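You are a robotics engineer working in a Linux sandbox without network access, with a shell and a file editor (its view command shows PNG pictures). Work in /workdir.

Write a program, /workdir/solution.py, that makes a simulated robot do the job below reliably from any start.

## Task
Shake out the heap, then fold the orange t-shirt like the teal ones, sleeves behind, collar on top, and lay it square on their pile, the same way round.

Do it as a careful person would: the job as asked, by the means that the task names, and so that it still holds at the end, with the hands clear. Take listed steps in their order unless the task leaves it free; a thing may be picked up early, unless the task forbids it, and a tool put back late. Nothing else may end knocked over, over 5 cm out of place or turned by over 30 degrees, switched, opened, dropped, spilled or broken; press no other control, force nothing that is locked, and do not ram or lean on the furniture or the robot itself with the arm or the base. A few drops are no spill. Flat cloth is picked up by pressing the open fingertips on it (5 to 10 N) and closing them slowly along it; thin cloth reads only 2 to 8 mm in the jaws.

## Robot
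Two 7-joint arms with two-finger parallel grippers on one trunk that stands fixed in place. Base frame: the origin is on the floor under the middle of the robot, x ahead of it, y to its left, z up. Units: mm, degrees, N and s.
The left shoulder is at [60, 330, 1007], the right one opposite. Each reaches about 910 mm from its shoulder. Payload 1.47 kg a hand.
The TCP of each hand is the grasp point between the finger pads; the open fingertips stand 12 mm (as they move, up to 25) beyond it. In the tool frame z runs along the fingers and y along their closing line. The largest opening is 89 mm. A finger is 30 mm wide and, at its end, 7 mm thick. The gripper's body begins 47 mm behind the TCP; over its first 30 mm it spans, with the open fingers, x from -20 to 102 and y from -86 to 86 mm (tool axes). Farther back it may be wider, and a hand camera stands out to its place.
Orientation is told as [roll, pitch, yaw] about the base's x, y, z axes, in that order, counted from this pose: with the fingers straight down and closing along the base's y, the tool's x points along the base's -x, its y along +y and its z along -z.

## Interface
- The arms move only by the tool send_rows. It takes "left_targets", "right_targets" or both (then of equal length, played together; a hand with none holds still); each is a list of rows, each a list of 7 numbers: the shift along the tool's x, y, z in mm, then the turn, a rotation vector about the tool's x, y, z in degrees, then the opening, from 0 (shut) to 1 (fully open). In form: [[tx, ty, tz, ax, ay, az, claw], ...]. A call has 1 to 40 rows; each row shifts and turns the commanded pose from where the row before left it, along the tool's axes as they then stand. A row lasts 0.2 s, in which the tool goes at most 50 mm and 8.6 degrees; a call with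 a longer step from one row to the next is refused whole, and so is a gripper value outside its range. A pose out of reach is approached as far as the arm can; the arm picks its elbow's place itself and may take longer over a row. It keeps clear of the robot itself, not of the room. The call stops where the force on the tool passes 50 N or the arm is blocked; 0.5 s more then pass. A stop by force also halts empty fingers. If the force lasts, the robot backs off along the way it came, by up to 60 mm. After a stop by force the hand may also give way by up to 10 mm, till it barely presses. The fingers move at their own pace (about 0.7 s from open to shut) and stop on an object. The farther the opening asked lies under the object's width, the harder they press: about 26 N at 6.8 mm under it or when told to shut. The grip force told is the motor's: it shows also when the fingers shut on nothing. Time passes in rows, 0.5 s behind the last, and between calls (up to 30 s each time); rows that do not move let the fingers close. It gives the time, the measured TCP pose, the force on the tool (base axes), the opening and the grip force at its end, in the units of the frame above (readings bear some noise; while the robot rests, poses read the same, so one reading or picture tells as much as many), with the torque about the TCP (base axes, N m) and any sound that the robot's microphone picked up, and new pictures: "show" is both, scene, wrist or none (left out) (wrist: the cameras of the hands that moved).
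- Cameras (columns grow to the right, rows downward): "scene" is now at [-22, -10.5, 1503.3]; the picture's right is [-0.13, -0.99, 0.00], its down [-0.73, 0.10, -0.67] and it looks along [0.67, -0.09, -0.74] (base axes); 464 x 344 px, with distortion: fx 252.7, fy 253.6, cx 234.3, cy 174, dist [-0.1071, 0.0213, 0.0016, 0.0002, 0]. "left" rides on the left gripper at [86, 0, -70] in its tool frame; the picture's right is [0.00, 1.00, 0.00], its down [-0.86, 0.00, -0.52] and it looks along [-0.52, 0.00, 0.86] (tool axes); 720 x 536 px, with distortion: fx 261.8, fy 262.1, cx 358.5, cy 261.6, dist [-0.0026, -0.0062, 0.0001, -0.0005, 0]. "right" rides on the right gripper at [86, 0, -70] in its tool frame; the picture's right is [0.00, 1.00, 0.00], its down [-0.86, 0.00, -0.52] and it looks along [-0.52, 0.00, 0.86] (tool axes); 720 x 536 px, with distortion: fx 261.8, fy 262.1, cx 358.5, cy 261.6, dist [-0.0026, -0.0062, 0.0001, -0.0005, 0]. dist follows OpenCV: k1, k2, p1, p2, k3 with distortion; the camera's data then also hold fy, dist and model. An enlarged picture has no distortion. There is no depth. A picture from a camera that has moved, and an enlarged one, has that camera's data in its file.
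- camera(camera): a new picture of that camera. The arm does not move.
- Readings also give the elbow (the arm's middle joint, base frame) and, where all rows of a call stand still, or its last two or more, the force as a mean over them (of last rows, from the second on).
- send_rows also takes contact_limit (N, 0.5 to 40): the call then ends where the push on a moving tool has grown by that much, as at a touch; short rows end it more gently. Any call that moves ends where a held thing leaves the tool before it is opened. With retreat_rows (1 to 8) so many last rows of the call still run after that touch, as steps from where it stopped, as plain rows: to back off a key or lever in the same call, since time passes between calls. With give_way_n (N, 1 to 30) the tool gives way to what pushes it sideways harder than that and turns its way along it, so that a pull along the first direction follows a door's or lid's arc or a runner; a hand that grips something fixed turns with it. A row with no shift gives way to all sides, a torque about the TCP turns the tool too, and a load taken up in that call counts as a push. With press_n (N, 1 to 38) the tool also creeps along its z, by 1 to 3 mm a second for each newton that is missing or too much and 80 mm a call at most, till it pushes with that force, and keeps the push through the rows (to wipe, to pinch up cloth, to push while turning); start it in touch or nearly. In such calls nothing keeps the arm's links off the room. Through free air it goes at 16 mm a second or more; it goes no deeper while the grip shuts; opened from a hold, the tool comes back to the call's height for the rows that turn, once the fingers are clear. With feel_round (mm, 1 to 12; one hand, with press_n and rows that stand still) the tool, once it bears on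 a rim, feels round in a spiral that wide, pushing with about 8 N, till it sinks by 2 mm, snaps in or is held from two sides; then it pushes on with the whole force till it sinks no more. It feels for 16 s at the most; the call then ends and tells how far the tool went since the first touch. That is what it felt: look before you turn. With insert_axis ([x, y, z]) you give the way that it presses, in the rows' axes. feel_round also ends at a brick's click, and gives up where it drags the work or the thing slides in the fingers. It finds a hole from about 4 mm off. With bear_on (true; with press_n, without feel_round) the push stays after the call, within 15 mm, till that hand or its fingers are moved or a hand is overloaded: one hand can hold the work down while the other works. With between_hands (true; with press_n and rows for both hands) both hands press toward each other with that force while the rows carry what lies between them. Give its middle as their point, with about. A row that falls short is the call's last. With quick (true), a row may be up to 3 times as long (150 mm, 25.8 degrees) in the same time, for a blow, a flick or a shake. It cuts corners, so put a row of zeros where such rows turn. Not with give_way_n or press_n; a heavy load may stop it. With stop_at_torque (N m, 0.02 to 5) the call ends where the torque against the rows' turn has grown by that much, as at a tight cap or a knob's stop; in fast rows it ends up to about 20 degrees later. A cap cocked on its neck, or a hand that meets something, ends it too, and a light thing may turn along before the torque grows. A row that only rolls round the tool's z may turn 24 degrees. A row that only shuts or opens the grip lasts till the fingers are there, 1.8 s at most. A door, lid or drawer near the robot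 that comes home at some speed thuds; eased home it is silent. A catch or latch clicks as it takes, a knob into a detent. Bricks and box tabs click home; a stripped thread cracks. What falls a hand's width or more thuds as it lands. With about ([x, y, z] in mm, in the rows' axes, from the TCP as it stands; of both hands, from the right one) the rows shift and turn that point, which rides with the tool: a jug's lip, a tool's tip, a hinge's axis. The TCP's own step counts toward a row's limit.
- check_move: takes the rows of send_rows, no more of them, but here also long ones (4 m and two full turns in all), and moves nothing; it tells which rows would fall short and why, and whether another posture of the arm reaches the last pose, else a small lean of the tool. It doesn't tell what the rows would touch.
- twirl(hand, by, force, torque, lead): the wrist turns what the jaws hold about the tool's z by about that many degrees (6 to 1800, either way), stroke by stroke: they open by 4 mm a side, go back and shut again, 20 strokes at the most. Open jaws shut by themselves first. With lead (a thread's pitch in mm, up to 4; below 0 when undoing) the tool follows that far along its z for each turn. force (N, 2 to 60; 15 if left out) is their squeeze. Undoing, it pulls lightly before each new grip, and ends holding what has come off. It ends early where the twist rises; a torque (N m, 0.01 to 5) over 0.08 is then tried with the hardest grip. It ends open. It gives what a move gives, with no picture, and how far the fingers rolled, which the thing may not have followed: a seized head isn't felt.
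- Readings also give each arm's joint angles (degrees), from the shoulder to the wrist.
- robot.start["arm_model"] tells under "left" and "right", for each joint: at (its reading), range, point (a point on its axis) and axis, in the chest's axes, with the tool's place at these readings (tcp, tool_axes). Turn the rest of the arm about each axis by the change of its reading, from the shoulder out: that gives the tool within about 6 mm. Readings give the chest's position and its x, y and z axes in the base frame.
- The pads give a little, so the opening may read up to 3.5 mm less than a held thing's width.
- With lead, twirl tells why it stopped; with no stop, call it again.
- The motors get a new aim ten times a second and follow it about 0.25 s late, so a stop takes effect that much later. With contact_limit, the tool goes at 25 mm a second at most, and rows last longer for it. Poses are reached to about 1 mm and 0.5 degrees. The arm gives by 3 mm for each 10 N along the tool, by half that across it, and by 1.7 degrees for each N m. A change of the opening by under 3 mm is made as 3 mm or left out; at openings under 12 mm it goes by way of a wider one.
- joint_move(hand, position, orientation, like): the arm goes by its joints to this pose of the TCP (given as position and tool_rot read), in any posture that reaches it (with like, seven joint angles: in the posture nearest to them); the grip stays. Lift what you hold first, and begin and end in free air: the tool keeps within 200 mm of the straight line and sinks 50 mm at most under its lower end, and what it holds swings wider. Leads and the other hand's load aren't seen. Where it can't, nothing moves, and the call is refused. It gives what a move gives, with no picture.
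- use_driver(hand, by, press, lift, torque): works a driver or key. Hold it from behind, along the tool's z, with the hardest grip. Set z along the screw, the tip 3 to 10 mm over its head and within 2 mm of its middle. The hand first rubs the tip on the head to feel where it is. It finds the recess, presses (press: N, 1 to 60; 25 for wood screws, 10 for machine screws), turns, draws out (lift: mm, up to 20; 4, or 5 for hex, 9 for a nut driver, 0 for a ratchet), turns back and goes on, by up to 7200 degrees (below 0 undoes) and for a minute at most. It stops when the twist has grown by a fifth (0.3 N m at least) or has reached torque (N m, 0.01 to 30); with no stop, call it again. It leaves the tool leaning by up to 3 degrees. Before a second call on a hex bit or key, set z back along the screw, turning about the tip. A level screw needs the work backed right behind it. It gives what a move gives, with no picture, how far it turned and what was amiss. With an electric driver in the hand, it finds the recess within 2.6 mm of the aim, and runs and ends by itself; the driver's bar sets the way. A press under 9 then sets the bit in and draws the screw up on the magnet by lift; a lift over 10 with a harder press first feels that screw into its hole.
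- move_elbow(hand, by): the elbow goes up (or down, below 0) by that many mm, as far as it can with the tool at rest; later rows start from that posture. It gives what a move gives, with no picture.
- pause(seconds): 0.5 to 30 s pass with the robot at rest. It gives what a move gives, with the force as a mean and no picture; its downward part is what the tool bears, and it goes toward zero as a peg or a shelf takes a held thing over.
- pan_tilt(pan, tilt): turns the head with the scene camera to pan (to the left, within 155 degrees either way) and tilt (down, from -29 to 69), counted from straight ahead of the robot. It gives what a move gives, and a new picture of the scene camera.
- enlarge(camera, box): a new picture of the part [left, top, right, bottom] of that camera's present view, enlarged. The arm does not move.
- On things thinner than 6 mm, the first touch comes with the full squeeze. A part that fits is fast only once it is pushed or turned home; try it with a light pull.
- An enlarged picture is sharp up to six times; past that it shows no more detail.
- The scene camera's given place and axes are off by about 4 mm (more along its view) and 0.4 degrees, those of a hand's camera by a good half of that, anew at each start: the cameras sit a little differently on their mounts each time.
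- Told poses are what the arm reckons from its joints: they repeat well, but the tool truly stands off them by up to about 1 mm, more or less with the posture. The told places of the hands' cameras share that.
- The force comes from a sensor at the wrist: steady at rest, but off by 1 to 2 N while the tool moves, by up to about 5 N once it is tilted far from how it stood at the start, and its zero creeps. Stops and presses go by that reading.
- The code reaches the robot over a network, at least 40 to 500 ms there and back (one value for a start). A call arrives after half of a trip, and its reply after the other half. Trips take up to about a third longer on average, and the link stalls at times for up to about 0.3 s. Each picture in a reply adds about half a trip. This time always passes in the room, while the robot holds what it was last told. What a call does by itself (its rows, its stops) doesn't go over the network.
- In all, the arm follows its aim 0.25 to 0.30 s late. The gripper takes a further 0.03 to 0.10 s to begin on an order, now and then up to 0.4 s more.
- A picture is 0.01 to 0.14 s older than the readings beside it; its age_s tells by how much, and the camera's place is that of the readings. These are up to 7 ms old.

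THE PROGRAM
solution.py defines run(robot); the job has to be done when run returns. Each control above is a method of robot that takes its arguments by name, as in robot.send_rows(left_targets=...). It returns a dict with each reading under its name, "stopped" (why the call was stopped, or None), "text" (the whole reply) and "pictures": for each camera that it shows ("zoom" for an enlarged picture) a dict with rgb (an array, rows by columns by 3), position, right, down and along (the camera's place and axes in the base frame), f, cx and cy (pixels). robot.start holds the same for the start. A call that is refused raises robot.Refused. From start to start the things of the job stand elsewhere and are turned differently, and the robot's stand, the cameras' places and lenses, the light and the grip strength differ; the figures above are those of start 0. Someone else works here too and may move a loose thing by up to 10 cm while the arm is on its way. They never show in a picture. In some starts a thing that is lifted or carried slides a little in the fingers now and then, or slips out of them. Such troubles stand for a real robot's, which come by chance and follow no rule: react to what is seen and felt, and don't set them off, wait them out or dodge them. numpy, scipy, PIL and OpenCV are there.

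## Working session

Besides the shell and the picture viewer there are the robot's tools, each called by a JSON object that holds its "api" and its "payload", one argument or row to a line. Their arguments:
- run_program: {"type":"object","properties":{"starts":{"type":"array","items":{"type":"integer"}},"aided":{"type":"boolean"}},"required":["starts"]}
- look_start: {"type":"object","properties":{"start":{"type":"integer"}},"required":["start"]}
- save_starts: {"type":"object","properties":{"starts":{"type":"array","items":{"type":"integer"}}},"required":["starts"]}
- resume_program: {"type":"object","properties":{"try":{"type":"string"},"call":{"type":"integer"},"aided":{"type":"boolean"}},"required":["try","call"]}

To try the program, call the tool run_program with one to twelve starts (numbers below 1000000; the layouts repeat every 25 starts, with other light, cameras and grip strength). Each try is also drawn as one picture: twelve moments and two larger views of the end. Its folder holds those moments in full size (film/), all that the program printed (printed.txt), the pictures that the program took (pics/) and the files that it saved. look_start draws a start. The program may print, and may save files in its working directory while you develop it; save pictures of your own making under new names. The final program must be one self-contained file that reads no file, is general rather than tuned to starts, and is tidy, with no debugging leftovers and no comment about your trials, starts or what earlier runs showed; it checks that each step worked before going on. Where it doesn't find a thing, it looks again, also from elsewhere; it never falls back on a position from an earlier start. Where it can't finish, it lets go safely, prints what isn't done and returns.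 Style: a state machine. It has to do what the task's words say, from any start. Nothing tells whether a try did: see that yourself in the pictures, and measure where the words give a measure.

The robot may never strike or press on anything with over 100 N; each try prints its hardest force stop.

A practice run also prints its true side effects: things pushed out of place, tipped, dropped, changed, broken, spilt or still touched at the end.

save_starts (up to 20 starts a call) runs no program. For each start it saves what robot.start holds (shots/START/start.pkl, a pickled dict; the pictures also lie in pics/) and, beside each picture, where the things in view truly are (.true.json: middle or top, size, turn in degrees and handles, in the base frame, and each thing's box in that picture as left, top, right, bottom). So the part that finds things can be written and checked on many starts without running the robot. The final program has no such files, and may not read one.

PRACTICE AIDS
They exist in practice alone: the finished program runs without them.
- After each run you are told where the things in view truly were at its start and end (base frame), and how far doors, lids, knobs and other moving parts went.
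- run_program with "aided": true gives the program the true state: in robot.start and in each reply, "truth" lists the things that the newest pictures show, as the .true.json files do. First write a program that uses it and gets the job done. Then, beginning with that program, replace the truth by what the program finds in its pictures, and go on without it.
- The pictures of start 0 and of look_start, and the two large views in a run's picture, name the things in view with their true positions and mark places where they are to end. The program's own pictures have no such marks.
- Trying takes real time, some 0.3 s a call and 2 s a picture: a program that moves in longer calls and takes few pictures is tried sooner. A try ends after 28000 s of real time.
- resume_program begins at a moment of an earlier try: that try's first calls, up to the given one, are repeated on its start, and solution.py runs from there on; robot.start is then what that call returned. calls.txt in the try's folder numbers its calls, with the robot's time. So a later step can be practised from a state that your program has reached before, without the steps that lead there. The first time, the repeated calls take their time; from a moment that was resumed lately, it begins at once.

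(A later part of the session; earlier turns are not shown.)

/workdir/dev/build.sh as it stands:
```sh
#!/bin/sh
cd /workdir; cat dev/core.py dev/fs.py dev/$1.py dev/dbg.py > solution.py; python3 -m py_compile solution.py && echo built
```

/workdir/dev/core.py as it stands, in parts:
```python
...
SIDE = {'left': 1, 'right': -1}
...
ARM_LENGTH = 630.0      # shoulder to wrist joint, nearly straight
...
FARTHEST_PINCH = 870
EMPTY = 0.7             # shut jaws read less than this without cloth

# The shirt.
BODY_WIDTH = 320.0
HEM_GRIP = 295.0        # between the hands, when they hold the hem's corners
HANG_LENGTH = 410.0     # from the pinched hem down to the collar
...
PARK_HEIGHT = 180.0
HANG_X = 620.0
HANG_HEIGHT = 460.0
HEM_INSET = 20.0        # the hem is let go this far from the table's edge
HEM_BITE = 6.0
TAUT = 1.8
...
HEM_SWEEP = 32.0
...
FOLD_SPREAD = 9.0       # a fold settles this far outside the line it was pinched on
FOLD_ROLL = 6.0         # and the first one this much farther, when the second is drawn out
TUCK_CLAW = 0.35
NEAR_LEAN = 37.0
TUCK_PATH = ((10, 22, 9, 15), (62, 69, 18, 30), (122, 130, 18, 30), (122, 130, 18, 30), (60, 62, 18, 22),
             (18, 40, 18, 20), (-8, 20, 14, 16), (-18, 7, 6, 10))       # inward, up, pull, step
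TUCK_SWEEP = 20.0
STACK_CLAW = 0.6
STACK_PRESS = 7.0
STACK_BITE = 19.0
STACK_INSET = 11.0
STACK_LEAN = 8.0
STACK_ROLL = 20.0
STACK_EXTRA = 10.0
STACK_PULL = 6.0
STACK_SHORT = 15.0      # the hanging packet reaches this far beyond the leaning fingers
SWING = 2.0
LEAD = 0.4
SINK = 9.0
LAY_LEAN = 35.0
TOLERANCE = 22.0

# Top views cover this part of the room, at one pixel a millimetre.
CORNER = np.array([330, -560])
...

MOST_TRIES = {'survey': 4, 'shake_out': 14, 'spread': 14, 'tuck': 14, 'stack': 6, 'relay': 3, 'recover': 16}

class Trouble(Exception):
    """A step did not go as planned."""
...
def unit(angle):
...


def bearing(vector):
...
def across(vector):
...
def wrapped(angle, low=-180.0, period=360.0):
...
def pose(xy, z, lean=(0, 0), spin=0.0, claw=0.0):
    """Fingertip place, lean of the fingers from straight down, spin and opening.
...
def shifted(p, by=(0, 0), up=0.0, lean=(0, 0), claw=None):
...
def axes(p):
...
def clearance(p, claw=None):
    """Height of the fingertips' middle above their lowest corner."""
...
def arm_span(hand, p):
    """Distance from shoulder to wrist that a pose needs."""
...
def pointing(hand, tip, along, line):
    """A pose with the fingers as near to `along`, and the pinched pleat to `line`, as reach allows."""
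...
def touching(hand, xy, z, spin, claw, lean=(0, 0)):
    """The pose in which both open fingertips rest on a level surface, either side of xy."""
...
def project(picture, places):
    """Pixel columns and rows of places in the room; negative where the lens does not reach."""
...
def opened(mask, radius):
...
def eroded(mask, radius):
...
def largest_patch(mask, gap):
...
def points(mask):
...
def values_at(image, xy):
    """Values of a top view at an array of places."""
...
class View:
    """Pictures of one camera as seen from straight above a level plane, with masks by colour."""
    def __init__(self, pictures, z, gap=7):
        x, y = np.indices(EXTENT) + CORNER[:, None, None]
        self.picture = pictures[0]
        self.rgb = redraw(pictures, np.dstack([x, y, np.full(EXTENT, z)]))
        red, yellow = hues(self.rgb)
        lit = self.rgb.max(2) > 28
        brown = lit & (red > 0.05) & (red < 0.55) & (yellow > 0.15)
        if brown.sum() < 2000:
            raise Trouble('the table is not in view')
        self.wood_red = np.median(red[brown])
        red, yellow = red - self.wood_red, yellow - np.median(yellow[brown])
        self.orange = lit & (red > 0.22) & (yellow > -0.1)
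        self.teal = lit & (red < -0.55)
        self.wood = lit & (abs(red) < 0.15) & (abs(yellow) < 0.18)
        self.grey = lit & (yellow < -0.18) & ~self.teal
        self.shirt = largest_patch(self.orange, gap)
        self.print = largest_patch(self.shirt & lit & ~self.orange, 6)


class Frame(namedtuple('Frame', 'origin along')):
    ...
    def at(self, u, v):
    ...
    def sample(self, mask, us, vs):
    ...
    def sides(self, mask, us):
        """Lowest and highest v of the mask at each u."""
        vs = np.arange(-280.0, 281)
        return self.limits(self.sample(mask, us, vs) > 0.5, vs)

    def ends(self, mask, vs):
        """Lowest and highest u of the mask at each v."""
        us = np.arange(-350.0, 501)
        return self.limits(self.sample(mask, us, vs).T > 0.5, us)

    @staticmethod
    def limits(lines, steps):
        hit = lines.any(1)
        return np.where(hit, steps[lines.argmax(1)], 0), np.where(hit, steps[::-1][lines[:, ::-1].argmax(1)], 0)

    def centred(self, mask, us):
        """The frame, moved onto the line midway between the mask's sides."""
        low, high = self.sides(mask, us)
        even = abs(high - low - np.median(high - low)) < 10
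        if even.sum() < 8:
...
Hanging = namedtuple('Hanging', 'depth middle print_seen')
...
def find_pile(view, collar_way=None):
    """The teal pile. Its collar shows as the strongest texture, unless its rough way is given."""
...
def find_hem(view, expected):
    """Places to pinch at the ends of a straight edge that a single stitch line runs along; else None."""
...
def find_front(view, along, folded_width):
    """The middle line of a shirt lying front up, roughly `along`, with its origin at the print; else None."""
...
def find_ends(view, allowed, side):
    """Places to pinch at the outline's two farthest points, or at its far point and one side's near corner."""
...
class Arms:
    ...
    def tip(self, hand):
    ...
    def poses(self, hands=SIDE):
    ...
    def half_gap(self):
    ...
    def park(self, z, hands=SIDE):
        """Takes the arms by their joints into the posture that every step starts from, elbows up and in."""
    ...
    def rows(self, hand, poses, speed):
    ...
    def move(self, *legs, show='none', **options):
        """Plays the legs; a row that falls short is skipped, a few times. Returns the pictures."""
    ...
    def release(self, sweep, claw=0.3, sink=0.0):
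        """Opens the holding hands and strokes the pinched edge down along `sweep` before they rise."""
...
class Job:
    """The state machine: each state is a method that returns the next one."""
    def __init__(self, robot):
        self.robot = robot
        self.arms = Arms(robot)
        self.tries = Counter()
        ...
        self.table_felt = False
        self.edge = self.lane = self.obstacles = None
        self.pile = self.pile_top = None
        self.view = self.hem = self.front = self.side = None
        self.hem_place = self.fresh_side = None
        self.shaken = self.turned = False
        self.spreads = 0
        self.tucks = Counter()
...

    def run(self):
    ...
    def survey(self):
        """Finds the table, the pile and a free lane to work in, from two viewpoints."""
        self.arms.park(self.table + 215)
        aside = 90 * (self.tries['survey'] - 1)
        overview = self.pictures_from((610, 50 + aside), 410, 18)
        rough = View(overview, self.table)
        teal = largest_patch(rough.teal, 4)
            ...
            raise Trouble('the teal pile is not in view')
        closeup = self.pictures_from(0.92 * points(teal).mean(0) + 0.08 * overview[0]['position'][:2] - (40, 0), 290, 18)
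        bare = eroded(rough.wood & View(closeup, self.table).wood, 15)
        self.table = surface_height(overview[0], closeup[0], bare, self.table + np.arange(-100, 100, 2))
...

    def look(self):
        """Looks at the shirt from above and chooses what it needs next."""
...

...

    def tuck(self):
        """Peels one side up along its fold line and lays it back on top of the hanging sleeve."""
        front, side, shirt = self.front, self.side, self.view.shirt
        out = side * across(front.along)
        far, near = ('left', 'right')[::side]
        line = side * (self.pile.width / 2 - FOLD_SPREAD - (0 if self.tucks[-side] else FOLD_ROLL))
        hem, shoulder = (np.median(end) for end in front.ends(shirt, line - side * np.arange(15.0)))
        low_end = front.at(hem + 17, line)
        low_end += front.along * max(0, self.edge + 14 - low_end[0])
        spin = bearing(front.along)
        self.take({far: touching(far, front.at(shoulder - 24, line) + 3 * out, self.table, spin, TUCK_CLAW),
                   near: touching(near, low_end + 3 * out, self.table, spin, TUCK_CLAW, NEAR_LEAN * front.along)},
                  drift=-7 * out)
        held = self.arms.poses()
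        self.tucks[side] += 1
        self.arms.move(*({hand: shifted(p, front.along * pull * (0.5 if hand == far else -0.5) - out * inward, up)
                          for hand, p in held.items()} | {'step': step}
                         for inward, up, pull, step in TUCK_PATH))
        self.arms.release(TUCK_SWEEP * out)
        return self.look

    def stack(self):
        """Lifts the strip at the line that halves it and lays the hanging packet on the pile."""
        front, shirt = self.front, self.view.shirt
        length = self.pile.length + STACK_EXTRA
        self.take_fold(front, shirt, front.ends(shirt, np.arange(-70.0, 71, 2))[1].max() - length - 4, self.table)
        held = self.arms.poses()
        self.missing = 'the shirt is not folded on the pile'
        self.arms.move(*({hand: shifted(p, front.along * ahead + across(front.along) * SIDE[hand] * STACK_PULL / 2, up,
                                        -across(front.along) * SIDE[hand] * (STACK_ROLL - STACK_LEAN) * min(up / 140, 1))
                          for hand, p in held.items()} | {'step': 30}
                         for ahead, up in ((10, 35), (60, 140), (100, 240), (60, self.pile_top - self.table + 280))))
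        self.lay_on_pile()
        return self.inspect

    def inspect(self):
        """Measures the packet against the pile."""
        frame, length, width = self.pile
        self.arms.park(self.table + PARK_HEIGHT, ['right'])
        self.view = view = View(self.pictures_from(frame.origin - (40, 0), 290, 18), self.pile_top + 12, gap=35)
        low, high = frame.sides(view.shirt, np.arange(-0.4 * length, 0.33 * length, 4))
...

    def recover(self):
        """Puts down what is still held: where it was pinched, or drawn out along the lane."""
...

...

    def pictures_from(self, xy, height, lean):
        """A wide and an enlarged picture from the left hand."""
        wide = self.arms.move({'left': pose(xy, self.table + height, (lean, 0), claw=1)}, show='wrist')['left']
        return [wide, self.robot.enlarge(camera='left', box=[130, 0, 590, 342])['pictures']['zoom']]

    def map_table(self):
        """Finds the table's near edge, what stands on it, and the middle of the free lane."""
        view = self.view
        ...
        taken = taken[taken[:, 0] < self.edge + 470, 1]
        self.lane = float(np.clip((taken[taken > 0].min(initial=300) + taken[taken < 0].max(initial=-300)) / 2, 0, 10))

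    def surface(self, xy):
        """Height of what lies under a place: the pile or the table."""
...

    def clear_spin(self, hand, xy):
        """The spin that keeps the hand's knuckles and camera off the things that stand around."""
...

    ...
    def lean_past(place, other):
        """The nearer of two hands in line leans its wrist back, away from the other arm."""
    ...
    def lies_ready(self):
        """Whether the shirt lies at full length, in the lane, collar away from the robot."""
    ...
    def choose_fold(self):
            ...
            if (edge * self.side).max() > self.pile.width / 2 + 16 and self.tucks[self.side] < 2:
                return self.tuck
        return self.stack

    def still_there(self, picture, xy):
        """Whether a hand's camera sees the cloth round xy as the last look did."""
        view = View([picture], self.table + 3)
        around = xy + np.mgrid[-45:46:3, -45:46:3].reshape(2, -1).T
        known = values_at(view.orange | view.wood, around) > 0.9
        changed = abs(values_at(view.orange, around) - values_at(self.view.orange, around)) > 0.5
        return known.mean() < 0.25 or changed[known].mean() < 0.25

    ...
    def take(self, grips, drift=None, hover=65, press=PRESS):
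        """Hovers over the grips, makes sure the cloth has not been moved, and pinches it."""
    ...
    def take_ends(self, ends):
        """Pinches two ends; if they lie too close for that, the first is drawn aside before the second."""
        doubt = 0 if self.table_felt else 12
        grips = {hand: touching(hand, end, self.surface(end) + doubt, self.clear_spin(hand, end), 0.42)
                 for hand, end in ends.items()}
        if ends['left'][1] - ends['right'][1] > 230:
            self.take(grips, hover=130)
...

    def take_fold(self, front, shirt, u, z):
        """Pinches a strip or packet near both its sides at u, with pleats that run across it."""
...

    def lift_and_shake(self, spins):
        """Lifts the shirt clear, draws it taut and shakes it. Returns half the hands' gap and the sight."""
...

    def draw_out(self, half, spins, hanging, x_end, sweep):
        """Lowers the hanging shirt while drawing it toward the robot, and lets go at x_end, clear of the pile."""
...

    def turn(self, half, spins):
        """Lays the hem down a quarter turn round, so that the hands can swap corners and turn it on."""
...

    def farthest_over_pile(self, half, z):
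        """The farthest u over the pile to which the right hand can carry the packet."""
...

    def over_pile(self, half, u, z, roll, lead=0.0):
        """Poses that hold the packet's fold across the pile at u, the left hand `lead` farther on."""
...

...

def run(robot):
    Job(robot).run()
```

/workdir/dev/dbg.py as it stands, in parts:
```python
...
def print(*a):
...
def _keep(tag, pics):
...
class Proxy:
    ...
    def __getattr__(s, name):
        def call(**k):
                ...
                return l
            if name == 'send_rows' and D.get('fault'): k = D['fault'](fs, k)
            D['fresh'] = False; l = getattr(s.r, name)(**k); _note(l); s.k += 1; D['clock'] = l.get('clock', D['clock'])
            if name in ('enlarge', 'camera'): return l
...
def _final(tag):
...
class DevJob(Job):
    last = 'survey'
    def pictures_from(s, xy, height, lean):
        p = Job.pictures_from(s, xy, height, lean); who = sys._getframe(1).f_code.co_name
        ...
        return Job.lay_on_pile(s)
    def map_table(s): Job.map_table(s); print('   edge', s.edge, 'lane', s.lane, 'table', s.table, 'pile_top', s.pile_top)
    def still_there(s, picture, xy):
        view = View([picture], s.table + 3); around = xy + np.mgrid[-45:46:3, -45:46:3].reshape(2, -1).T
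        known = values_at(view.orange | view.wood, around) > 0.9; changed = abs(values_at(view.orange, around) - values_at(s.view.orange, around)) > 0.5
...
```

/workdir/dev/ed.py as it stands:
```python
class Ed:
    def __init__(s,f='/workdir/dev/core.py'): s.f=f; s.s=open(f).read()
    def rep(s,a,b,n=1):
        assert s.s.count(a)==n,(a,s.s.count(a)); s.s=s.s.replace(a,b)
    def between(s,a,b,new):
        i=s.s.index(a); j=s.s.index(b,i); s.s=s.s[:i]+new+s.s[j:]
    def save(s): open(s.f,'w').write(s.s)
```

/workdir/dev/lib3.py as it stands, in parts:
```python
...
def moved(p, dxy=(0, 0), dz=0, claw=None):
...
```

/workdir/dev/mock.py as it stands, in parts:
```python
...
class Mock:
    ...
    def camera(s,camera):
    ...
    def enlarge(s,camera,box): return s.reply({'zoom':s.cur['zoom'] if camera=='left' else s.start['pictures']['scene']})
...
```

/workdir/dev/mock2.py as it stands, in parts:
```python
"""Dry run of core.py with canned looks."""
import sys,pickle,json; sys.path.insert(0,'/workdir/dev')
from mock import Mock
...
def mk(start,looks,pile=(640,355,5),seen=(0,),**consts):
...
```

View /tmp/m.png

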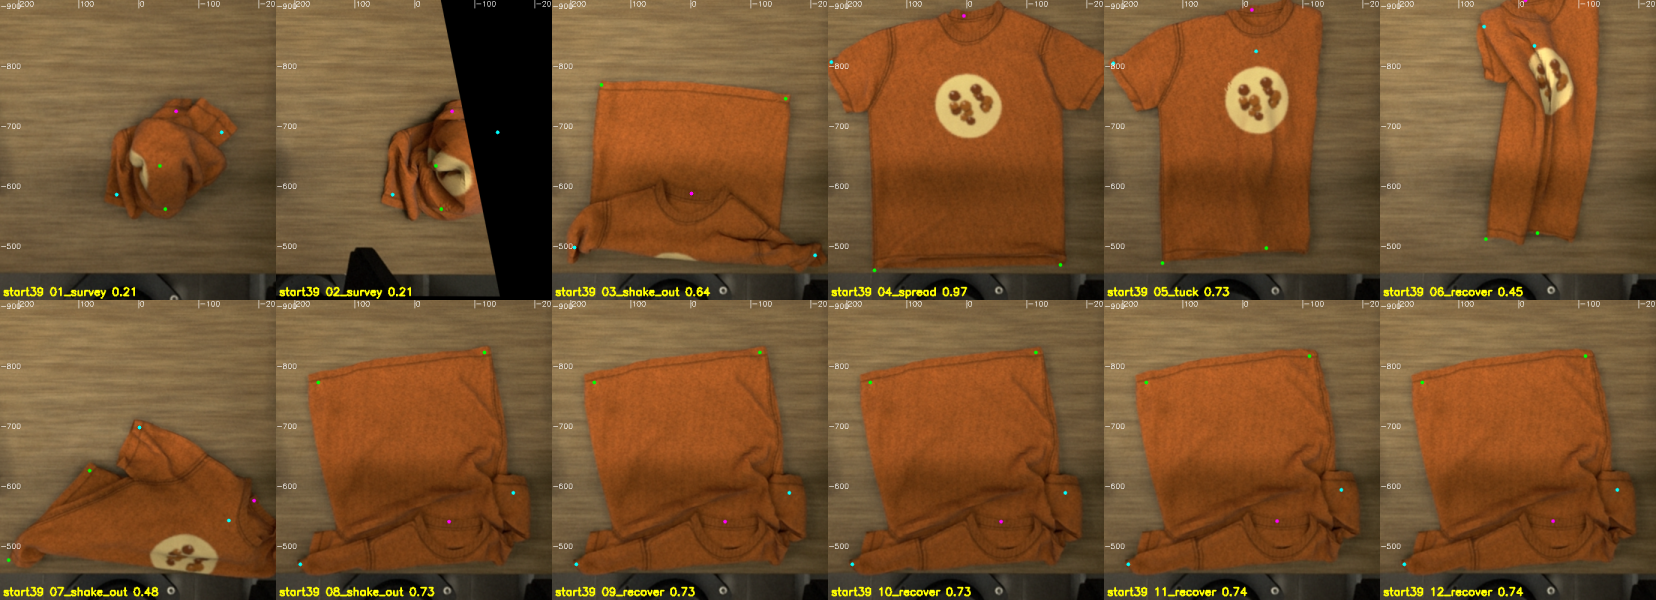

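```bash
cd /workdir; cp dev/core.py dev/core_016.py; cat > /tmp/e.py <<'E'
import sys; sys.path.insert(0,'/workdir/dev')
from ed import Ed
e=Ed()
e.rep("""EMPTY = 0.7             # shut jaws read less than this without cloth
""","""EMPTY = 0.7             # shut jaws read less than this without cloth
HAND_BODY = np.array([(x, y, -72) for x in (-20, 20) for y in (-72, 72)]        # knuckles and camera, in tool axes
                     + [(x, y, -72) for x in (60, 102) for y in (-25, 25)])
""")
e.rep("""HEM_INSET = 20.0        # the hem is let go this far from the table's edge
""","""HEM_X = 450.0           # the hem is let go as near to here as the table's edge allows
""")
e.rep("TUCK_CLAW = 0.35\n","FOLD_TAPER = 4.0        # the shoulders spread more than the waist\nTUCK_CLAW = 0.35\n")
e.rep("STACK_PRESS = 7.0","STACK_PRESS = 8.0")
e.rep("STACK_ROLL = 20.0","STACK_ROLL = 28.0")
e.rep("SWING = 2.0\nLEAD = 0.4\n","")
e.rep("TOLERANCE = 22.0\n","MOST_OVERHANG = 16.0\nMOST_SHORTFALL = 21.0\nMOST_NUDGE = 38.0       # the pile is never slid farther than this\n")
e.rep("""MOST_TRIES = {'survey': 4, 'shake_out': 14, 'spread': 14, 'tuck': 14, 'stack': 6, 'relay': 3, 'recover': 16}""",
"""MOST_TRIES = {'survey': 4, 'sight_pile': 10, 'shake_out': 30, 'spread': 24, 'tuck': 24, 'nudge': 6, 'stack': 8, 'inspect': 4,
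              'fetch': 8, 'recover': 24}""")
e.rep("""        self.picture = pictures[0]
""","""        self.z = z
""")
e.rep("""        self.edge = self.lane = self.obstacles = None
        self.pile = self.pile_top = None
""","""        self.edge = self.lane = self.obstacles = self.bare = None
        self.pile = self.pile_top = None
        self.nudged = 0.0
""")
e.rep("self.shaken = self.turned = False","self.shaken = self.turned = self.smooth = False")
e.between("    def look(self):","    def tuck(self):",'''    def sight_pile(self):
        """Finds the pile again after it has moved."""
        teal = points(largest_patch(self.view.teal, 4))
        pile = len(teal) and find_pile(View(self.closeup(teal.mean(0)), self.pile_top - 15), self.pile.frame.along)
        if not pile:
            raise Trouble('the teal pile is not in view')
        self.pile = pile
        self.map_table()
        return self.look

    def look(self):
        """Looks at the shirt from above and chooses what it needs next."""
        self.arms.park(self.table + PARK_HEIGHT)
        for aside in (0, 200, -120):
            self.view = View(self.pictures_from((610, 50 + aside), 410, 18), self.table + 3)
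            if self.view.shirt.sum() > 8000:
                break
        else:
            print('The orange shirt is nowhere on the table.')
            return self.give_up
        x, y = points(self.view.shirt).mean(0)
        if x > FARTHEST_PINCH - 40 or abs(y) > 180:
            return self.fetch
        if (self.view.teal & self.bare).sum() > 1200:
            return self.sight_pile
        if not self.shaken:
            return self.shake_out
        self.front = find_front(self.view, unit(0), self.pile.width)
        if self.smooth and self.front and self.lies_ready():
            self.spreads = 0
            return self.choose_fold()
        self.smooth = False
        self.tucks.clear()
        self.hem, self.hem_place = find_hem(self.view, self.hem_place), None
        if self.hem and self.spreads < 4:
            return self.spread
        return self.shake_out

    def shake_out(self):
        """Takes two ends of the heap, shakes it and draws it out, so that the hem comes to show."""
        far, other = find_ends(self.view, self.pinchable(), self.fresh_side)
        fresh = 0 if self.fresh_side is None else np.sign(far[1] - other[1])
        self.fresh_side, self.turned, self.spreads = None, False, 0
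        self.take_ends(dict(zip(SIDE, sorted((far, other), key=lambda end: -end[1]))))
        if not self.table_felt:
            felt = min(p[2] - clearance(p) for p in self.arms.holding.values()) - 3
            error = float(np.clip(felt - self.table, -25, 15))
            self.table, self.pile_top, self.table_felt = self.table + error, self.pile_top + error, True
        spins = dict.fromkeys(SIDE, 0)
        half, hanging = self.lift_and_shake(spins)
        self.shaken = True
        self.missing = 'the shirt is shaken out, but not folded or on the pile'
        self.draw_out(half, spins, hanging, self.edge + 30, 8)
        self.fresh_side = fresh
        return self.look

    def spread(self):
        """Hangs the shirt from its hem corners and lays it flat, or turns it if its front faces the robot."""
        corners, inward = np.maximum(self.hem.corners, (self.edge + 12, -np.inf)), self.hem.inward
        right, left = sorted(corners, key=lambda corner: -corner[0] if self.turned else corner[1])
        spin = wrapped(bearing(inward) + 90, -60, 180)
        choices = {wrapped(spin + flip + off): abs(off) + flip / 3 for flip in (0, 180) for off in range(-30, 31, 10)}
        self.fresh_side, self.turned, self.spreads = None, False, self.spreads + 1
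        grips = {hand: self.clear_grip(hand, corner, self.surface(corner), choices, 0.35, self.lean_past(corner, other))
                 for hand, corner, other in (('left', left, right), ('right', right, left))}
        self.take(grips, drift=15 * inward)
        spins = {hand: 90 * np.sign(wrapped(p[5] + 90 - bearing(left - right))) for hand, p in grips.items()}
        half, hanging = self.lift_and_shake(spins)
        if abs(2 * half - HEM_GRIP) > 35 or hanging.depth < HANG_LENGTH - 45:
            print('spread: the shirt does not hang from both hem corners')
            self.draw_out(half, spins, hanging, self.edge + 30, 8)
            self.fresh_side, self.spreads = 0, self.spreads + 1
        elif hanging.print_seen:
            self.turn(half)
        else:
            x_end = np.clip(HEM_X, self.edge + 6, self.edge + 20)
            self.draw_out(half, spins, Hanging(HANG_LENGTH, 0, False), x_end, HEM_SWEEP)
            self.hem_place, self.smooth = np.array([self.edge, self.lane]), True
        return self.look

''')
e.between("    def tuck(self):","    def recover(self):",'''    def tuck(self):
        """Peels one side up along its fold line and lays it back on top of the hanging sleeve."""
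        front, side, shirt = self.front, self.side, self.view.shirt
        out = side * across(front.along)
        far, near = ('left', 'right')[::side]
        line = side * (self.pile.width / 2 - FOLD_SPREAD - (0 if self.tucks[-side] else FOLD_ROLL))
        hem, shoulder = (np.median(end) for end in front.ends(shirt, line - side * np.arange(15.0)))
        low_end, high_end = front.at(hem + 17, line + side), front.at(shoulder - 28, line - side * FOLD_TAPER)
        low_end += front.along * max(0, self.edge + 14 - low_end[0])
        spin = bearing(front.along)
        self.take({far: touching(far, high_end + 3 * out, self.table, spin, TUCK_CLAW),
                   near: touching(near, low_end + 3 * out, self.table, spin, TUCK_CLAW, NEAR_LEAN * front.along)},
                  drift=-7 * out)
        held = self.arms.poses()
        self.tucks[side] += 1
        self.smooth = False
        self.arms.move(*({hand: shifted(p, front.along * pull * (0.15 if hand == far else -0.85) - out * inward, up)
                          for hand, p in held.items()} | {'step': step}
                         for inward, up, pull, step in TUCK_PATH))
        self.arms.release(TUCK_SWEEP * out)
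        self.smooth = True
        return self.look

    def nudge(self):
        """Slides a pile that lies beyond the right arm's reach a little nearer, pushing on its left side."""
        frame, length, width = self.pile
        out, travel = across(frame.along), self.nudge_needed()
        beside = pose(frame.at(0.3 * length, width / 2 + 40), self.table + 7, spin=bearing(out))
        self.nudged += travel
        self.arms.move({'left': shifted(beside, up=140)}, {'left': shifted(beside, up=55)})
        self.arms.move({'left': beside, 'step': 5}, {'left': shifted(beside, -(25 + travel) * out), 'step': 5},
                       contact_limit=12)
        pushed = self.arms.poses()['left']
        self.arms.move({'left': shifted(pushed, 20 * out, 5), 'step': 15}, {'left': shifted(pushed, 20 * out, 140)})
        return self.sight_pile

    def stack(self):
        """Lifts the strip at the line that halves it and lays the hanging packet on the pile."""
        front, shirt, left = self.front, self.view.shirt, across(self.front.along)
        fold = front.ends(shirt, np.arange(-70.0, 71, 2))[1].max() - self.pile.length - STACK_EXTRA - 4
        edges = [np.median(edge) for edge in front.sides(shirt, fold + np.arange(-5.0, 25))]
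        self.take({hand: touching(hand, front.at(fold, edges[side > 0] - STACK_INSET * side), self.table,
                                  bearing(side * left), STACK_CLAW, -STACK_LEAN * side * left)
                   for hand, side in SIDE.items()}, drift=7 * front.along, hover=90, press=STACK_PRESS)
        held = self.arms.poses()
        self.smooth = False
        self.missing = 'the shirt is not folded on the pile'
        self.arms.move(*({hand: shifted(p, front.along * ahead + left * SIDE[hand] * STACK_PULL / 2, up,
                                        -left * SIDE[hand] * (STACK_ROLL - STACK_LEAN) * min(up / 140, 1))
                          for hand, p in held.items()} | {'step': 30}
                         for ahead, up in ((10, 35), (60, 140), (100, 240), (60, self.pile_top - self.table + 280))))
        self.lay_on_pile()
        return self.inspect

    def inspect(self):
        """Measures the packet against the pile; one that is not neat is folded anew."""
        frame, length, width = self.pile
        self.arms.park(self.table + PARK_HEIGHT, ['right'])
        self.view = view = View(self.closeup(frame.origin), self.pile_top + 12, gap=35)
        low, high = frame.sides(view.shirt, np.arange(-0.4 * length, 0.33 * length, 4))
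        near, far = frame.ends(view.shirt, np.arange(-0.37 * width, 0.37 * width, 4))
        beyond = np.r_[-low - width / 2, high - width / 2, -near - length / 2, far.max() - length / 2]
        uncovered = opened(view.teal, 3) & (ndimage.distance_transform_edt(~view.shirt) > MOST_SHORTFALL + 10)
        front = find_front(view, frame.along, width)
        if not front or front.along @ frame.along < np.cos(np.radians(10)):
            self.missing = 'the shirt on the pile is not smooth, with its collar in the middle'
        elif uncovered.sum() > 300:
            self.missing = 'the shirt does not cover the pile'
        elif beyond.max() > MOST_OVERHANG or beyond.min() < -MOST_SHORTFALL:
            self.missing = 'the shirt is not square on the pile (%.0f mm off)' % abs(beyond).max()
        else:
            print('The shirt lies folded on the pile, within %.0f mm of its edges.' % abs(beyond).max())
            return self.finish
        print('inspect: %s' % self.missing)
        return self.fetch if self.tries['inspect'] < MOST_TRIES['inspect'] else self.give_up

    def fetch(self):
        """Lifts the shirt with one hand from where two cannot work on it, as from the pile."""
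        middle = points(self.view.shirt).mean(0)
        self.view = View(self.closeup(middle), self.surface(middle) + 10)
        inside = np.minimum(ndimage.distance_transform_edt(self.view.shirt), 30) * self.pinchable()
        if inside.max() < 5:
            raise Trouble('the shirt cannot be reached')
        places = points(inside == inside.max())
        place = places[places[:, 0].argmax()]
        hand = 'left' if place[1] > 0 else 'right'
        self.arms.park(self.table + PARK_HEIGHT)
        self.take({hand: self.end_grip(hand, place, 20)}, hover=90)
        self.smooth = False
        self.missing = 'the shirt is not folded on the pile'
        self.arms.move({hand: shifted(self.arms.poses()[hand], up=250), 'step': 30})
        return self.recover

''')
e.rep("""        closeup = self.pictures_from(0.92 * points(teal).mean(0) + 0.08 * overview[0]['position'][:2] - (40, 0), 290, 18)
""","""        closeup = self.closeup(0.92 * points(teal).mean(0) + 0.08 * overview[0]['position'][:2])
""")
e.rep("""    def map_table(self):""","""    def closeup(self, xy):
        return self.pictures_from(np.clip(xy - (40, 0), (450, 0), (720, 500)), 290, 18)

    def map_table(self):""")
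e.rep("""        self.lane = float(np.clip((taken[taken > 0].min(initial=300) + taken[taken < 0].max(initial=-300)) / 2, 0, 10))
""","""        self.lane = float(np.clip((taken[taken > 0].min(initial=300) + taken[taken < 0].max(initial=-300)) / 2, 6, 12))
        self.bare = eroded(view.wood, 6)

    def pinchable(self):
        \"\"\"The part of the table within reach and clear of what stands on it.\"\"\"
        allowed = eroded(~self.obstacles, 30)
        allowed[:int(self.edge) + 8 - CORNER[0]] = allowed[FARTHEST_PINCH - CORNER[0]:] = False
        return allowed
""")
e.between("    def clear_spin(self","    @staticmethod\n    def lean_past",'''    def headroom(self, p):
        """How far the hand's knuckles and camera stay above what lies under them."""
        return min(z - (self.table + 85 if values_at(self.obstacles, [(x, y)])[0] else self.surface(np.array([x, y])))
                   for x, y, z in p[:3] + HAND_BODY @ axes(p).T)

    def clear_grip(self, hand, xy, z, spins, claw, lean=(0, 0)):
        """The most upright touching pose that is in reach and has headroom; `spins` maps spins to their cost."""
        def cost(p):
            faults = max(0, 15 - self.headroom(p)) + max(0, arm_span(hand, p) - ARM_LENGTH)
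            return spins[p[5]] + np.hypot(*p[3:5]) + 8 * faults

        return min((touching(hand, xy, z, spin, claw, lean) for spin in spins if abs(spin) < 135), key=cost)

    def end_grip(self, hand, xy, thickness):
        return self.clear_grip(hand, xy, self.surface(xy) + thickness, {-SIDE[hand] * off: off for off in (0, 30, 60, 90)}, 0.42)

''')
e.rep("""                return self.tuck
        return self.stack
""","""                return self.tuck
        return self.nudge if self.nudge_needed() > 6 else self.stack

    def nudge_needed(self):
        \"\"\"How far the pile's side should be pushed to bring its collar end within the right arm's reach.\"\"\"
        frame, length, width = self.pile
        room = frame.sample(self.view.wood, 0.3 * length + np.arange(-20.0, 21), width / 2 + np.arange(60.0, 110))
        lacking = length / 2 - STACK_SHORT - self.farthest_over_pile(width / 2 - 24, self.pile_top + length)
        return min(lacking, MOST_NUDGE / 0.8 - self.nudged) if room.mean() > 0.5 else 0
""")
e.rep("view = View([picture], self.table + 3)","view = View([picture], self.view.z)")
e.rep("""        doubt = 0 if self.table_felt else 12
        grips = {hand: touching(hand, end, self.surface(end) + doubt, self.clear_spin(hand, end), 0.42)
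                 for hand, end in ends.items()}
""","""        grips = {hand: self.end_grip(hand, end, 0 if self.table_felt else 12) for hand, end in ends.items()}
""")
e.between("    def take_fold(","    def lift_and_shake","")
e.rep("    def turn(self, half, spins):","    def turn(self, half):")
e.between("    def over_pile(","\n\ndef run(robot)",'''    def over_pile(self, half, u, z, roll):
        """Poses that hold the packet's fold across the pile at u."""
        frame = self.pile.frame
        u = min(u, self.farthest_over_pile(half, z))
        ahead, left = np.r_[frame.along, 0], np.r_[across(frame.along), 0]
        along = Rotation.from_rotvec(-LAY_LEAN * left, degrees=True).apply((0, 0, -1))
        return {hand: pointing(hand, np.r_[frame.at(u, side * half), z],
                               *Rotation.from_rotvec(-side * roll * ahead, degrees=True).apply([along, side * left]))
                for hand, side in SIDE.items()}

    def lay_on_pile(self):
        """Touches the collar down at the pile's collar end and draws the fold back to its other end."""
        arms, half, length = self.arms, self.arms.half_gap(), self.pile.length
        top = self.pile_top + length + STACK_EXTRA - STACK_BITE - 10
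        first, last = min(length / 2 - STACK_SHORT, self.farthest_over_pile(half, top)), STACK_BITE - length / 2
        ready = self.over_pile(half, first - 10, top + 32, STACK_ROLL)
        arms.move(self.over_pile(half, -length / 2, top + 55, STACK_ROLL) | {'step': 30},
                  ready | {'step': 22}, ready | {'rows': 4})
        arms.move(self.over_pile(half, first, top + 32, STACK_ROLL) | {'rows': 2},
                  *(self.over_pile(half, first + share * (last - first), top + share * (self.pile_top + 26 - top),
                                   STACK_ROLL + (STACK_LEAN - STACK_ROLL) * share ** 2) | {'step': step}
                    for share, step in ((0, 48), (0.2, 25), (0.5, 22), (0.85, 20))),
                  self.over_pile(half, last, self.pile_top + 17, STACK_LEAN) | {'step': 10})
        arms.release(-45 * self.pile.frame.along, claw=0.35, sink=SINK)
''')
e.save()
E
python3 /tmp/e.py; cat dev/mock2.py; cat dev/build.sh; python3 -m pyflakes dev/core.py
```

```text
"""Dry run of core.py with canned looks."""
import sys,pickle,json; sys.path.insert(0,'/workdir/dev')
from mock import Mock
from show import load
exec(open('/workdir/dev/core.py').read()); np.set_printoptions(precision=1,suppress=True)
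def mk(start,looks,pile=(640,355,5),seen=(0,),**consts):
    globals().update(consts)
    m=Mock(start,looks); it=iter(looks); sn=iter(seen)
    globals()['find_hanging']=lambda *a: Hanging(410,0,bool(next(sn,0)))
    class J(Job):
        def survey(s):
            s.arms.park(955); s.pictures_from((610,50),410,18,1); s.pictures_from((600,330),290,18,1)
            s.table=740; s.pile_top=781; s.view=View([m.start['pictures']['left']],743); s.map_table(); s.edge=447; s.lane=18
            s.pile=Pile(Frame(np.array(pile[:2],float),unit(pile[2])),213,178); return s.shake_out
        def pictures_from(s,xy,h,lean,skip=0):
            m.cur=m.start['pictures']|{'zoom':0}; Job.pictures_from(s,xy,h,lean)
            if skip: return
            p=pickle.load(open('/workdir/runs/'+next(it),'rb'))['pictures']; print('  t',round(m.t),'calls',m.calls); return [p['left'],p['zoom']]
        def still_there(s,*a): return True
    for n in MOST_TRIES.keys()-{'survey','relay'}|{'inspect'}:
        def f(s,n=n): print('==',n); return getattr(Job,n)(s)
        f.__name__=n; setattr(J,n,f)
    J(m).run(); print('end',round(m.t))
if __name__=='__main__':
    pass
    mk(2,['011_start2/03_shake_out.pkl','011_start2/04_spread.pkl','011_start15/04_recover.pkl','011_start2/06_shake_out.pkl','011_start15/08_recover.pkl','011_start15/07_shake_out.pkl','011_start7/04_spread.pkl','011_start7/05_tuck.pkl','011_start7/06_tuck.pkl','011_start7/07_final.pkl'],pile=(633,355,0),seen=(0,1))
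#!/bin/sh
cd /workdir; cat dev/core.py dev/fs.py dev/$1.py dev/dbg.py > solution.py; python3 -m py_compile solution.py && echo built
python3.13: No module named pyflakes
```

```bash
cd /workdir; cat > /tmp/e.py <<'E'
import sys; sys.path.insert(0,'/workdir/dev')
from ed import Ed
e=Ed()
e.between("    def sight_pile(self):","    def look(self):",'''    def sight_pile(self):
        """Finds the pile again after it has moved."""
        self.view = View(self.overview(), self.table + 3)
        teal = points(largest_patch(self.view.teal, 4))
        pile = len(teal) and find_pile(View(self.closeup(teal.mean(0)), self.pile_top - 15), self.pile.frame.along)
        if not pile:
            raise Trouble('the teal pile is not in view')
        self.pile = pile
        self.map_table()
        return self.look

''')
e.rep("""        aside = 90 * (self.tries['survey'] - 1)
        overview = self.pictures_from((610, 50 + aside), 410, 18)
""","""        overview = self.overview(aside=90 * (self.tries['survey'] - 1))
""")
e.rep("View(self.pictures_from((610, 50 + aside), 410, 18), self.table + 3)","View(self.overview(aside), self.table + 3)")
e.rep("""    def closeup(self, xy):
        return self.pictures_from(np.clip(xy - (40, 0), (450, 0), (720, 500)), 290, 18)
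""","""    def overview(self, aside=0):
        return self.pictures_from((610, 50 + aside), 410)

    def closeup(self, xy):
        return self.pictures_from(np.clip(xy - (40, 0), (450, 0), (720, 500)), 290)
""")
e.rep("def pictures_from(self, xy, height, lean):","def pictures_from(self, xy, height):")
e.rep("self.table + height, (lean, 0), claw=1)","self.table + height, (18, 0), claw=1)")
e.rep("""        self.lane = float(np.clip((taken[taken > 0].min(initial=300) + taken[taken < 0].max(initial=-300)) / 2, 6, 12))
""","""        self.lane = min(max(LANE, taken[taken < 0].max(initial=-300) + 190), taken[taken > 0].min(initial=300) - 190)
""")
e.rep("HANG_X = 620.0\n","LANE = 9.0              # y of the shirt's middle line, if nothing is in the way\nHANG_X = 620.0\n")
e.rep("and the middle of the free lane","and a free lane")
e.save()
d=Ed('/workdir/dev/dbg.py')
d.between("    def pictures_from(s, xy","    def map_table(s)",'''    def pictures_from(s, xy, height):
        p = Job.pictures_from(s, xy, height); who = sys._getframe(2).f_code.co_name
        _keep({'look': s.last, 'inspect': 'final'}.get(who, who), dict(left=p[0], zoom=p[1]))
        if who == 'inspect':
            if D.get('stereo', True): _keep('second', dict(zoom=Job.pictures_from(s, xy + (60, -50), height)[1]))
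            c = project(s.robot.start['pictures']['scene'], np.array([[[*s.pile.frame.origin, 790.]]])); u, v = int(c[0][0, 0]), int(c[1][0, 0])
            _keep('oblique', dict(zoom=s.robot.enlarge(camera='scene', box=[u - 60, v - 45, u + 60, v + 45])['pictures']['zoom'])); _final('FINAL')
            if D.get('fail_first') and s.tries['inspect'] == 1: globals()['MOST_OVERHANG'] = -50
            elif D.get('fail_first'): globals()['MOST_OVERHANG'] = 16
        if who == 'sight_pile' and D['P']: print('PILE', D['P']['centre'], D['P']['yaw'])
        return p
    def lay_on_pile(s):
        l = s.robot.camera(camera='scene'); c = project(l['pictures']['scene'], ((s.arms.tip('left') + s.arms.tip('right')) / 2 - (0, 0, 120))[None, None]); u, v = int(c[0][0, 0]), int(c[1][0, 0])
        _keep('carry', dict(zoom=s.robot.enlarge(camera='scene', box=[u - 70, v - 52, u + 70, v + 52])['pictures']['zoom'])); print('   CARRY', D['T'] and D['T']['own_corners'])
        return Job.lay_on_pile(s)
    def nudge_needed(s):
        r = Job.nudge_needed(s); fr, l, w = s.pile; print('NEED %.0f lacking %.0f' % (r, l / 2 - STACK_SHORT - s.farthest_over_pile(w / 2 - 24, s.pile_top + l))); return r
''')
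d.rep("view = View([picture], s.table + 3)","view = View([picture], s.view.z)")
d.rep("""            if name == 'send_rows' and D.get('fault'): k = D['fault'](fs, k)
""","""            if name == 'send_rows' and D.get('slips'):
                for sl in D['slips']:
                    where, hands, share = sl[:3]; rows = k.get(hands[0] + '_targets')
                    if '<'.join(fs).startswith('move<' + where) and rows and rows[0][6] == 0 and len(rows) > 4 and (len(sl) < 4 or sl[3] in k):
                        D['slips'].remove(sl); n = int(len(rows) * share); print('INJECT', sl)
                        for h in SIDE:
                            if h + '_targets' in k: k[h + '_targets'] = k[h + '_targets'][:n] + [[0] * 6 + [c if h in hands else 0] for c in (.35, .35, .35, .35, 0, 0, 0, 0)]
                        break
""")
d.save()
m=Ed('/workdir/dev/mock2.py')
m.rep("s.pictures_from((610,50),410,18,1); s.pictures_from((600,330),290,18,1)","s.pictures_from((610,50),410,1); s.pictures_from((600,330),290,1)")
m.rep("def pictures_from(s,xy,h,lean,skip=0)","def pictures_from(s,xy,h,skip=0)")
m.rep("Job.pictures_from(s,xy,h,lean)","Job.pictures_from(s,xy,h)")
m.rep("s.edge=447; s.lane=18","s.edge=447; s.lane=9; s.bare&=False")
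m.between("if __name__","pile=(633","""if __name__=='__main__':
    R='016_start47/'; import glob,os; F=[R+os.path.basename(f) for f in sorted(glob.glob('/workdir/runs/'+R+'*.pkl'))]; print(F)
    mk(47,[F[2],F[3],F[4],F[5],F[5],F[1],F[5],F[7],F[7],F[2]],pile=(666,352,10),seen=(0,0))
    R='016_start38/'; F=[R+os.path.basename(f) for f in sorted(glob.glob('/workdir/runs/'+R+'*.pkl'))]; print(F)
    mk(38,['016_start39/08_shake_out.pkl',F[2],F[3],F[4],F[5],F[7],F[9],F[9],F[2]],""")
m.rep("pile=(633,355,0),seen=(0,1))","pile=(633,355,0),seen=(0,0,1))")
m.save()
E
python3 /tmp/e.py; cd dev; python3 mock2.py 2>&1 | tail -60
```

```text
['016_start47/01_survey.pkl', '016_start47/02_survey.pkl', '016_start47/03_shake_out.pkl', '016_start47/04_spread.pkl', '016_start47/05_tuck.pkl', '016_start47/06_tuck.pkl', '016_start47/07_carry.pkl', '016_start47/08_final.pkl', '016_start47/09_second.pkl', '016_start47/10_oblique.pkl']
== shake_out
  t 55 calls 26
== spread
  t 90 calls 40
== tuck
  t 115 calls 50
== tuck
  t 140 calls 60
== nudge
== sight_pile
  t 151 calls 65
  t 153 calls 67
  t 164 calls 71
== stack
== inspect
  t 196 calls 82
inspect: the shirt is not square on the pile (28 mm off)
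== fetch
  t 197 calls 84
== recover
  t 238 calls 99
== spread
Traceback (most recent call last):
  File "/workdir/dev/mock2.py", line 26, in <module>
    mk(47,[F[2],F[3],F[4],F[5],F[5],F[1],F[5],F[7],F[7],F[2]],pile=(666,352,10),seen=(0,0))
    ~~^^^^^^^^^^^^^^^^^^^^^^^^^^^^^^^^^^^^^^^^^^^^^^^^^^^^^^^^^^^^^^^^^^^^^^^^^^^^^^^^^^^^^
  File "/workdir/dev/mock2.py", line 23, in mk
    J(m).run(); print('end',round(m.t))
    ~~~~~~~~^^
  File "<string>", line 614, in run
  File "<string>", line 656, in look
  File "<string>", line 859, in overview
  File "/workdir/dev/mock2.py", line 18, in pictures_from
    p=pickle.load(open('/workdir/runs/'+next(it),'rb'))['pictures']; print('  t',round(m.t),'calls',m.calls); return [p['left'],p['zoom']]
                                        ~~~~^^^^
StopIteration
```

```bash
cd /workdir/dev; sed -i "s/^    J(m).run(); print('end',round(m.t))/    try: J(m).run(); print('end',round(m.t))\n    except StopIteration: print('out of pictures')/" mock2.py; sed -i "s/        def still_there(s,\*a): return True/        def still_there(s,*a): return True\n        def clear_grip(s,*a):\n            p=Job.clear_grip(s,*a); print('   grip',a[0],p,round(s.headroom(p))); return p/" mock2.py; python3 mock2.py 2>&1 | tail -62
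cat > v17.py <<'E'
LIMIT = 620; TRUST = False
VARS = {25: dict(slips=[('lay_on_pile', ['right'], .6)]), 30: dict(slips=[('lift_and_shake<spread', ['left'], .5, 'quick')]),
        32: dict(slips=[('tuck', ['right'], .5)]), 33: dict(fail_first=True), 35: dict(slips=[('draw_out<shake_out', ['right'], .4)]),
        26: dict(slips=[('turn', ['left'], .4)])}
E
./build.sh v17
```

```text
   grip right [791.2 -63.  756.6  18.    0.    0.    0.4] 79
  t 55 calls 26
== spread
   grip left [767.6  85.8 759.9   5.2 -18.3 105.8   0.3] 40
   grip right [ 744.8 -165.1  756.6    0.4    6.    85.8    0.3] 71
  t 90 calls 40
== tuck
  t 115 calls 50
== tuck
  t 140 calls 60
== nudge
== sight_pile
  t 151 calls 65
  t 153 calls 67
  t 164 calls 71
== stack
== inspect
  t 196 calls 82
inspect: the shirt is not square on the pile (28 mm off)
== fetch
  t 197 calls 84
   grip left [742.  292.  816.    0.    0.    0.    0.4] 92
== recover
  t 238 calls 99
== spread
   grip left [767.6  85.8 759.9   5.2 -18.3 105.8   0.3] 40
   grip right [ 744.8 -165.1  756.6    0.4    6.    85.8    0.3] 71
out of pictures
['016_start38/01_survey.pkl', '016_start38/02_survey.pkl', '016_start38/03_shake_out.pkl', '016_start38/04_spread.pkl', '016_start38/05_spread.pkl', '016_start38/06_tuck.pkl', '016_start38/07_tuck.pkl', '016_start38/08_tuck.pkl', '016_start38/09_carry.pkl', '016_start38/10_final.pkl', '016_start38/11_second.pkl', '016_start38/12_oblique.pkl']
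== shake_out
   grip left [588.5  35.5 752.    0.    0.    0.    0.4] 84
   grip right [ 687.7 -176.7  752.     0.     0.     0.     0.4] 84
  t 54 calls 26
== spread
   grip left [784.6 143.8 760.1   6.6 -18.9 109.2   0.3] 38
   grip right [823.  -94.1 765.6  16.   42.1  69.2   0.3] 47
  t 90 calls 40
== spread
   grip left [728.  144.2 755.    0.    0.   92.9   0.3] 72
   grip right [ 740.  -116.6  759.4   -0.9   17.    92.9    0.3] 67
  t 123 calls 54
== spread
   grip left [504.5 -36.8 764.3  37.    0.    1.    0.3] 54
   grip right [778.  -32.7 759.6  18.    0.3   1.    0.3] 67
  t 158 calls 68
== tuck
  t 184 calls 78
== tuck
  t 209 calls 88
== shake_out
   grip left [488.   86.2 755.    0.    0.    0.    0.4] 72
   grip right [876.4 -80.1 764.6  40.    0.    0.    0.4] 52
  t 253 calls 108
== fetch
  t 255 calls 110
   grip left [732.  303.  816.    0.    0.    0.    0.4] 92
== recover
  t 297 calls 125
== spread
   grip left [728.  144.2 755.    0.    0.   92.9   0.3] 72
   grip right [ 740.  -116.6  759.4   -0.9   17.    92.9    0.3] 67
out of pictures
built
```

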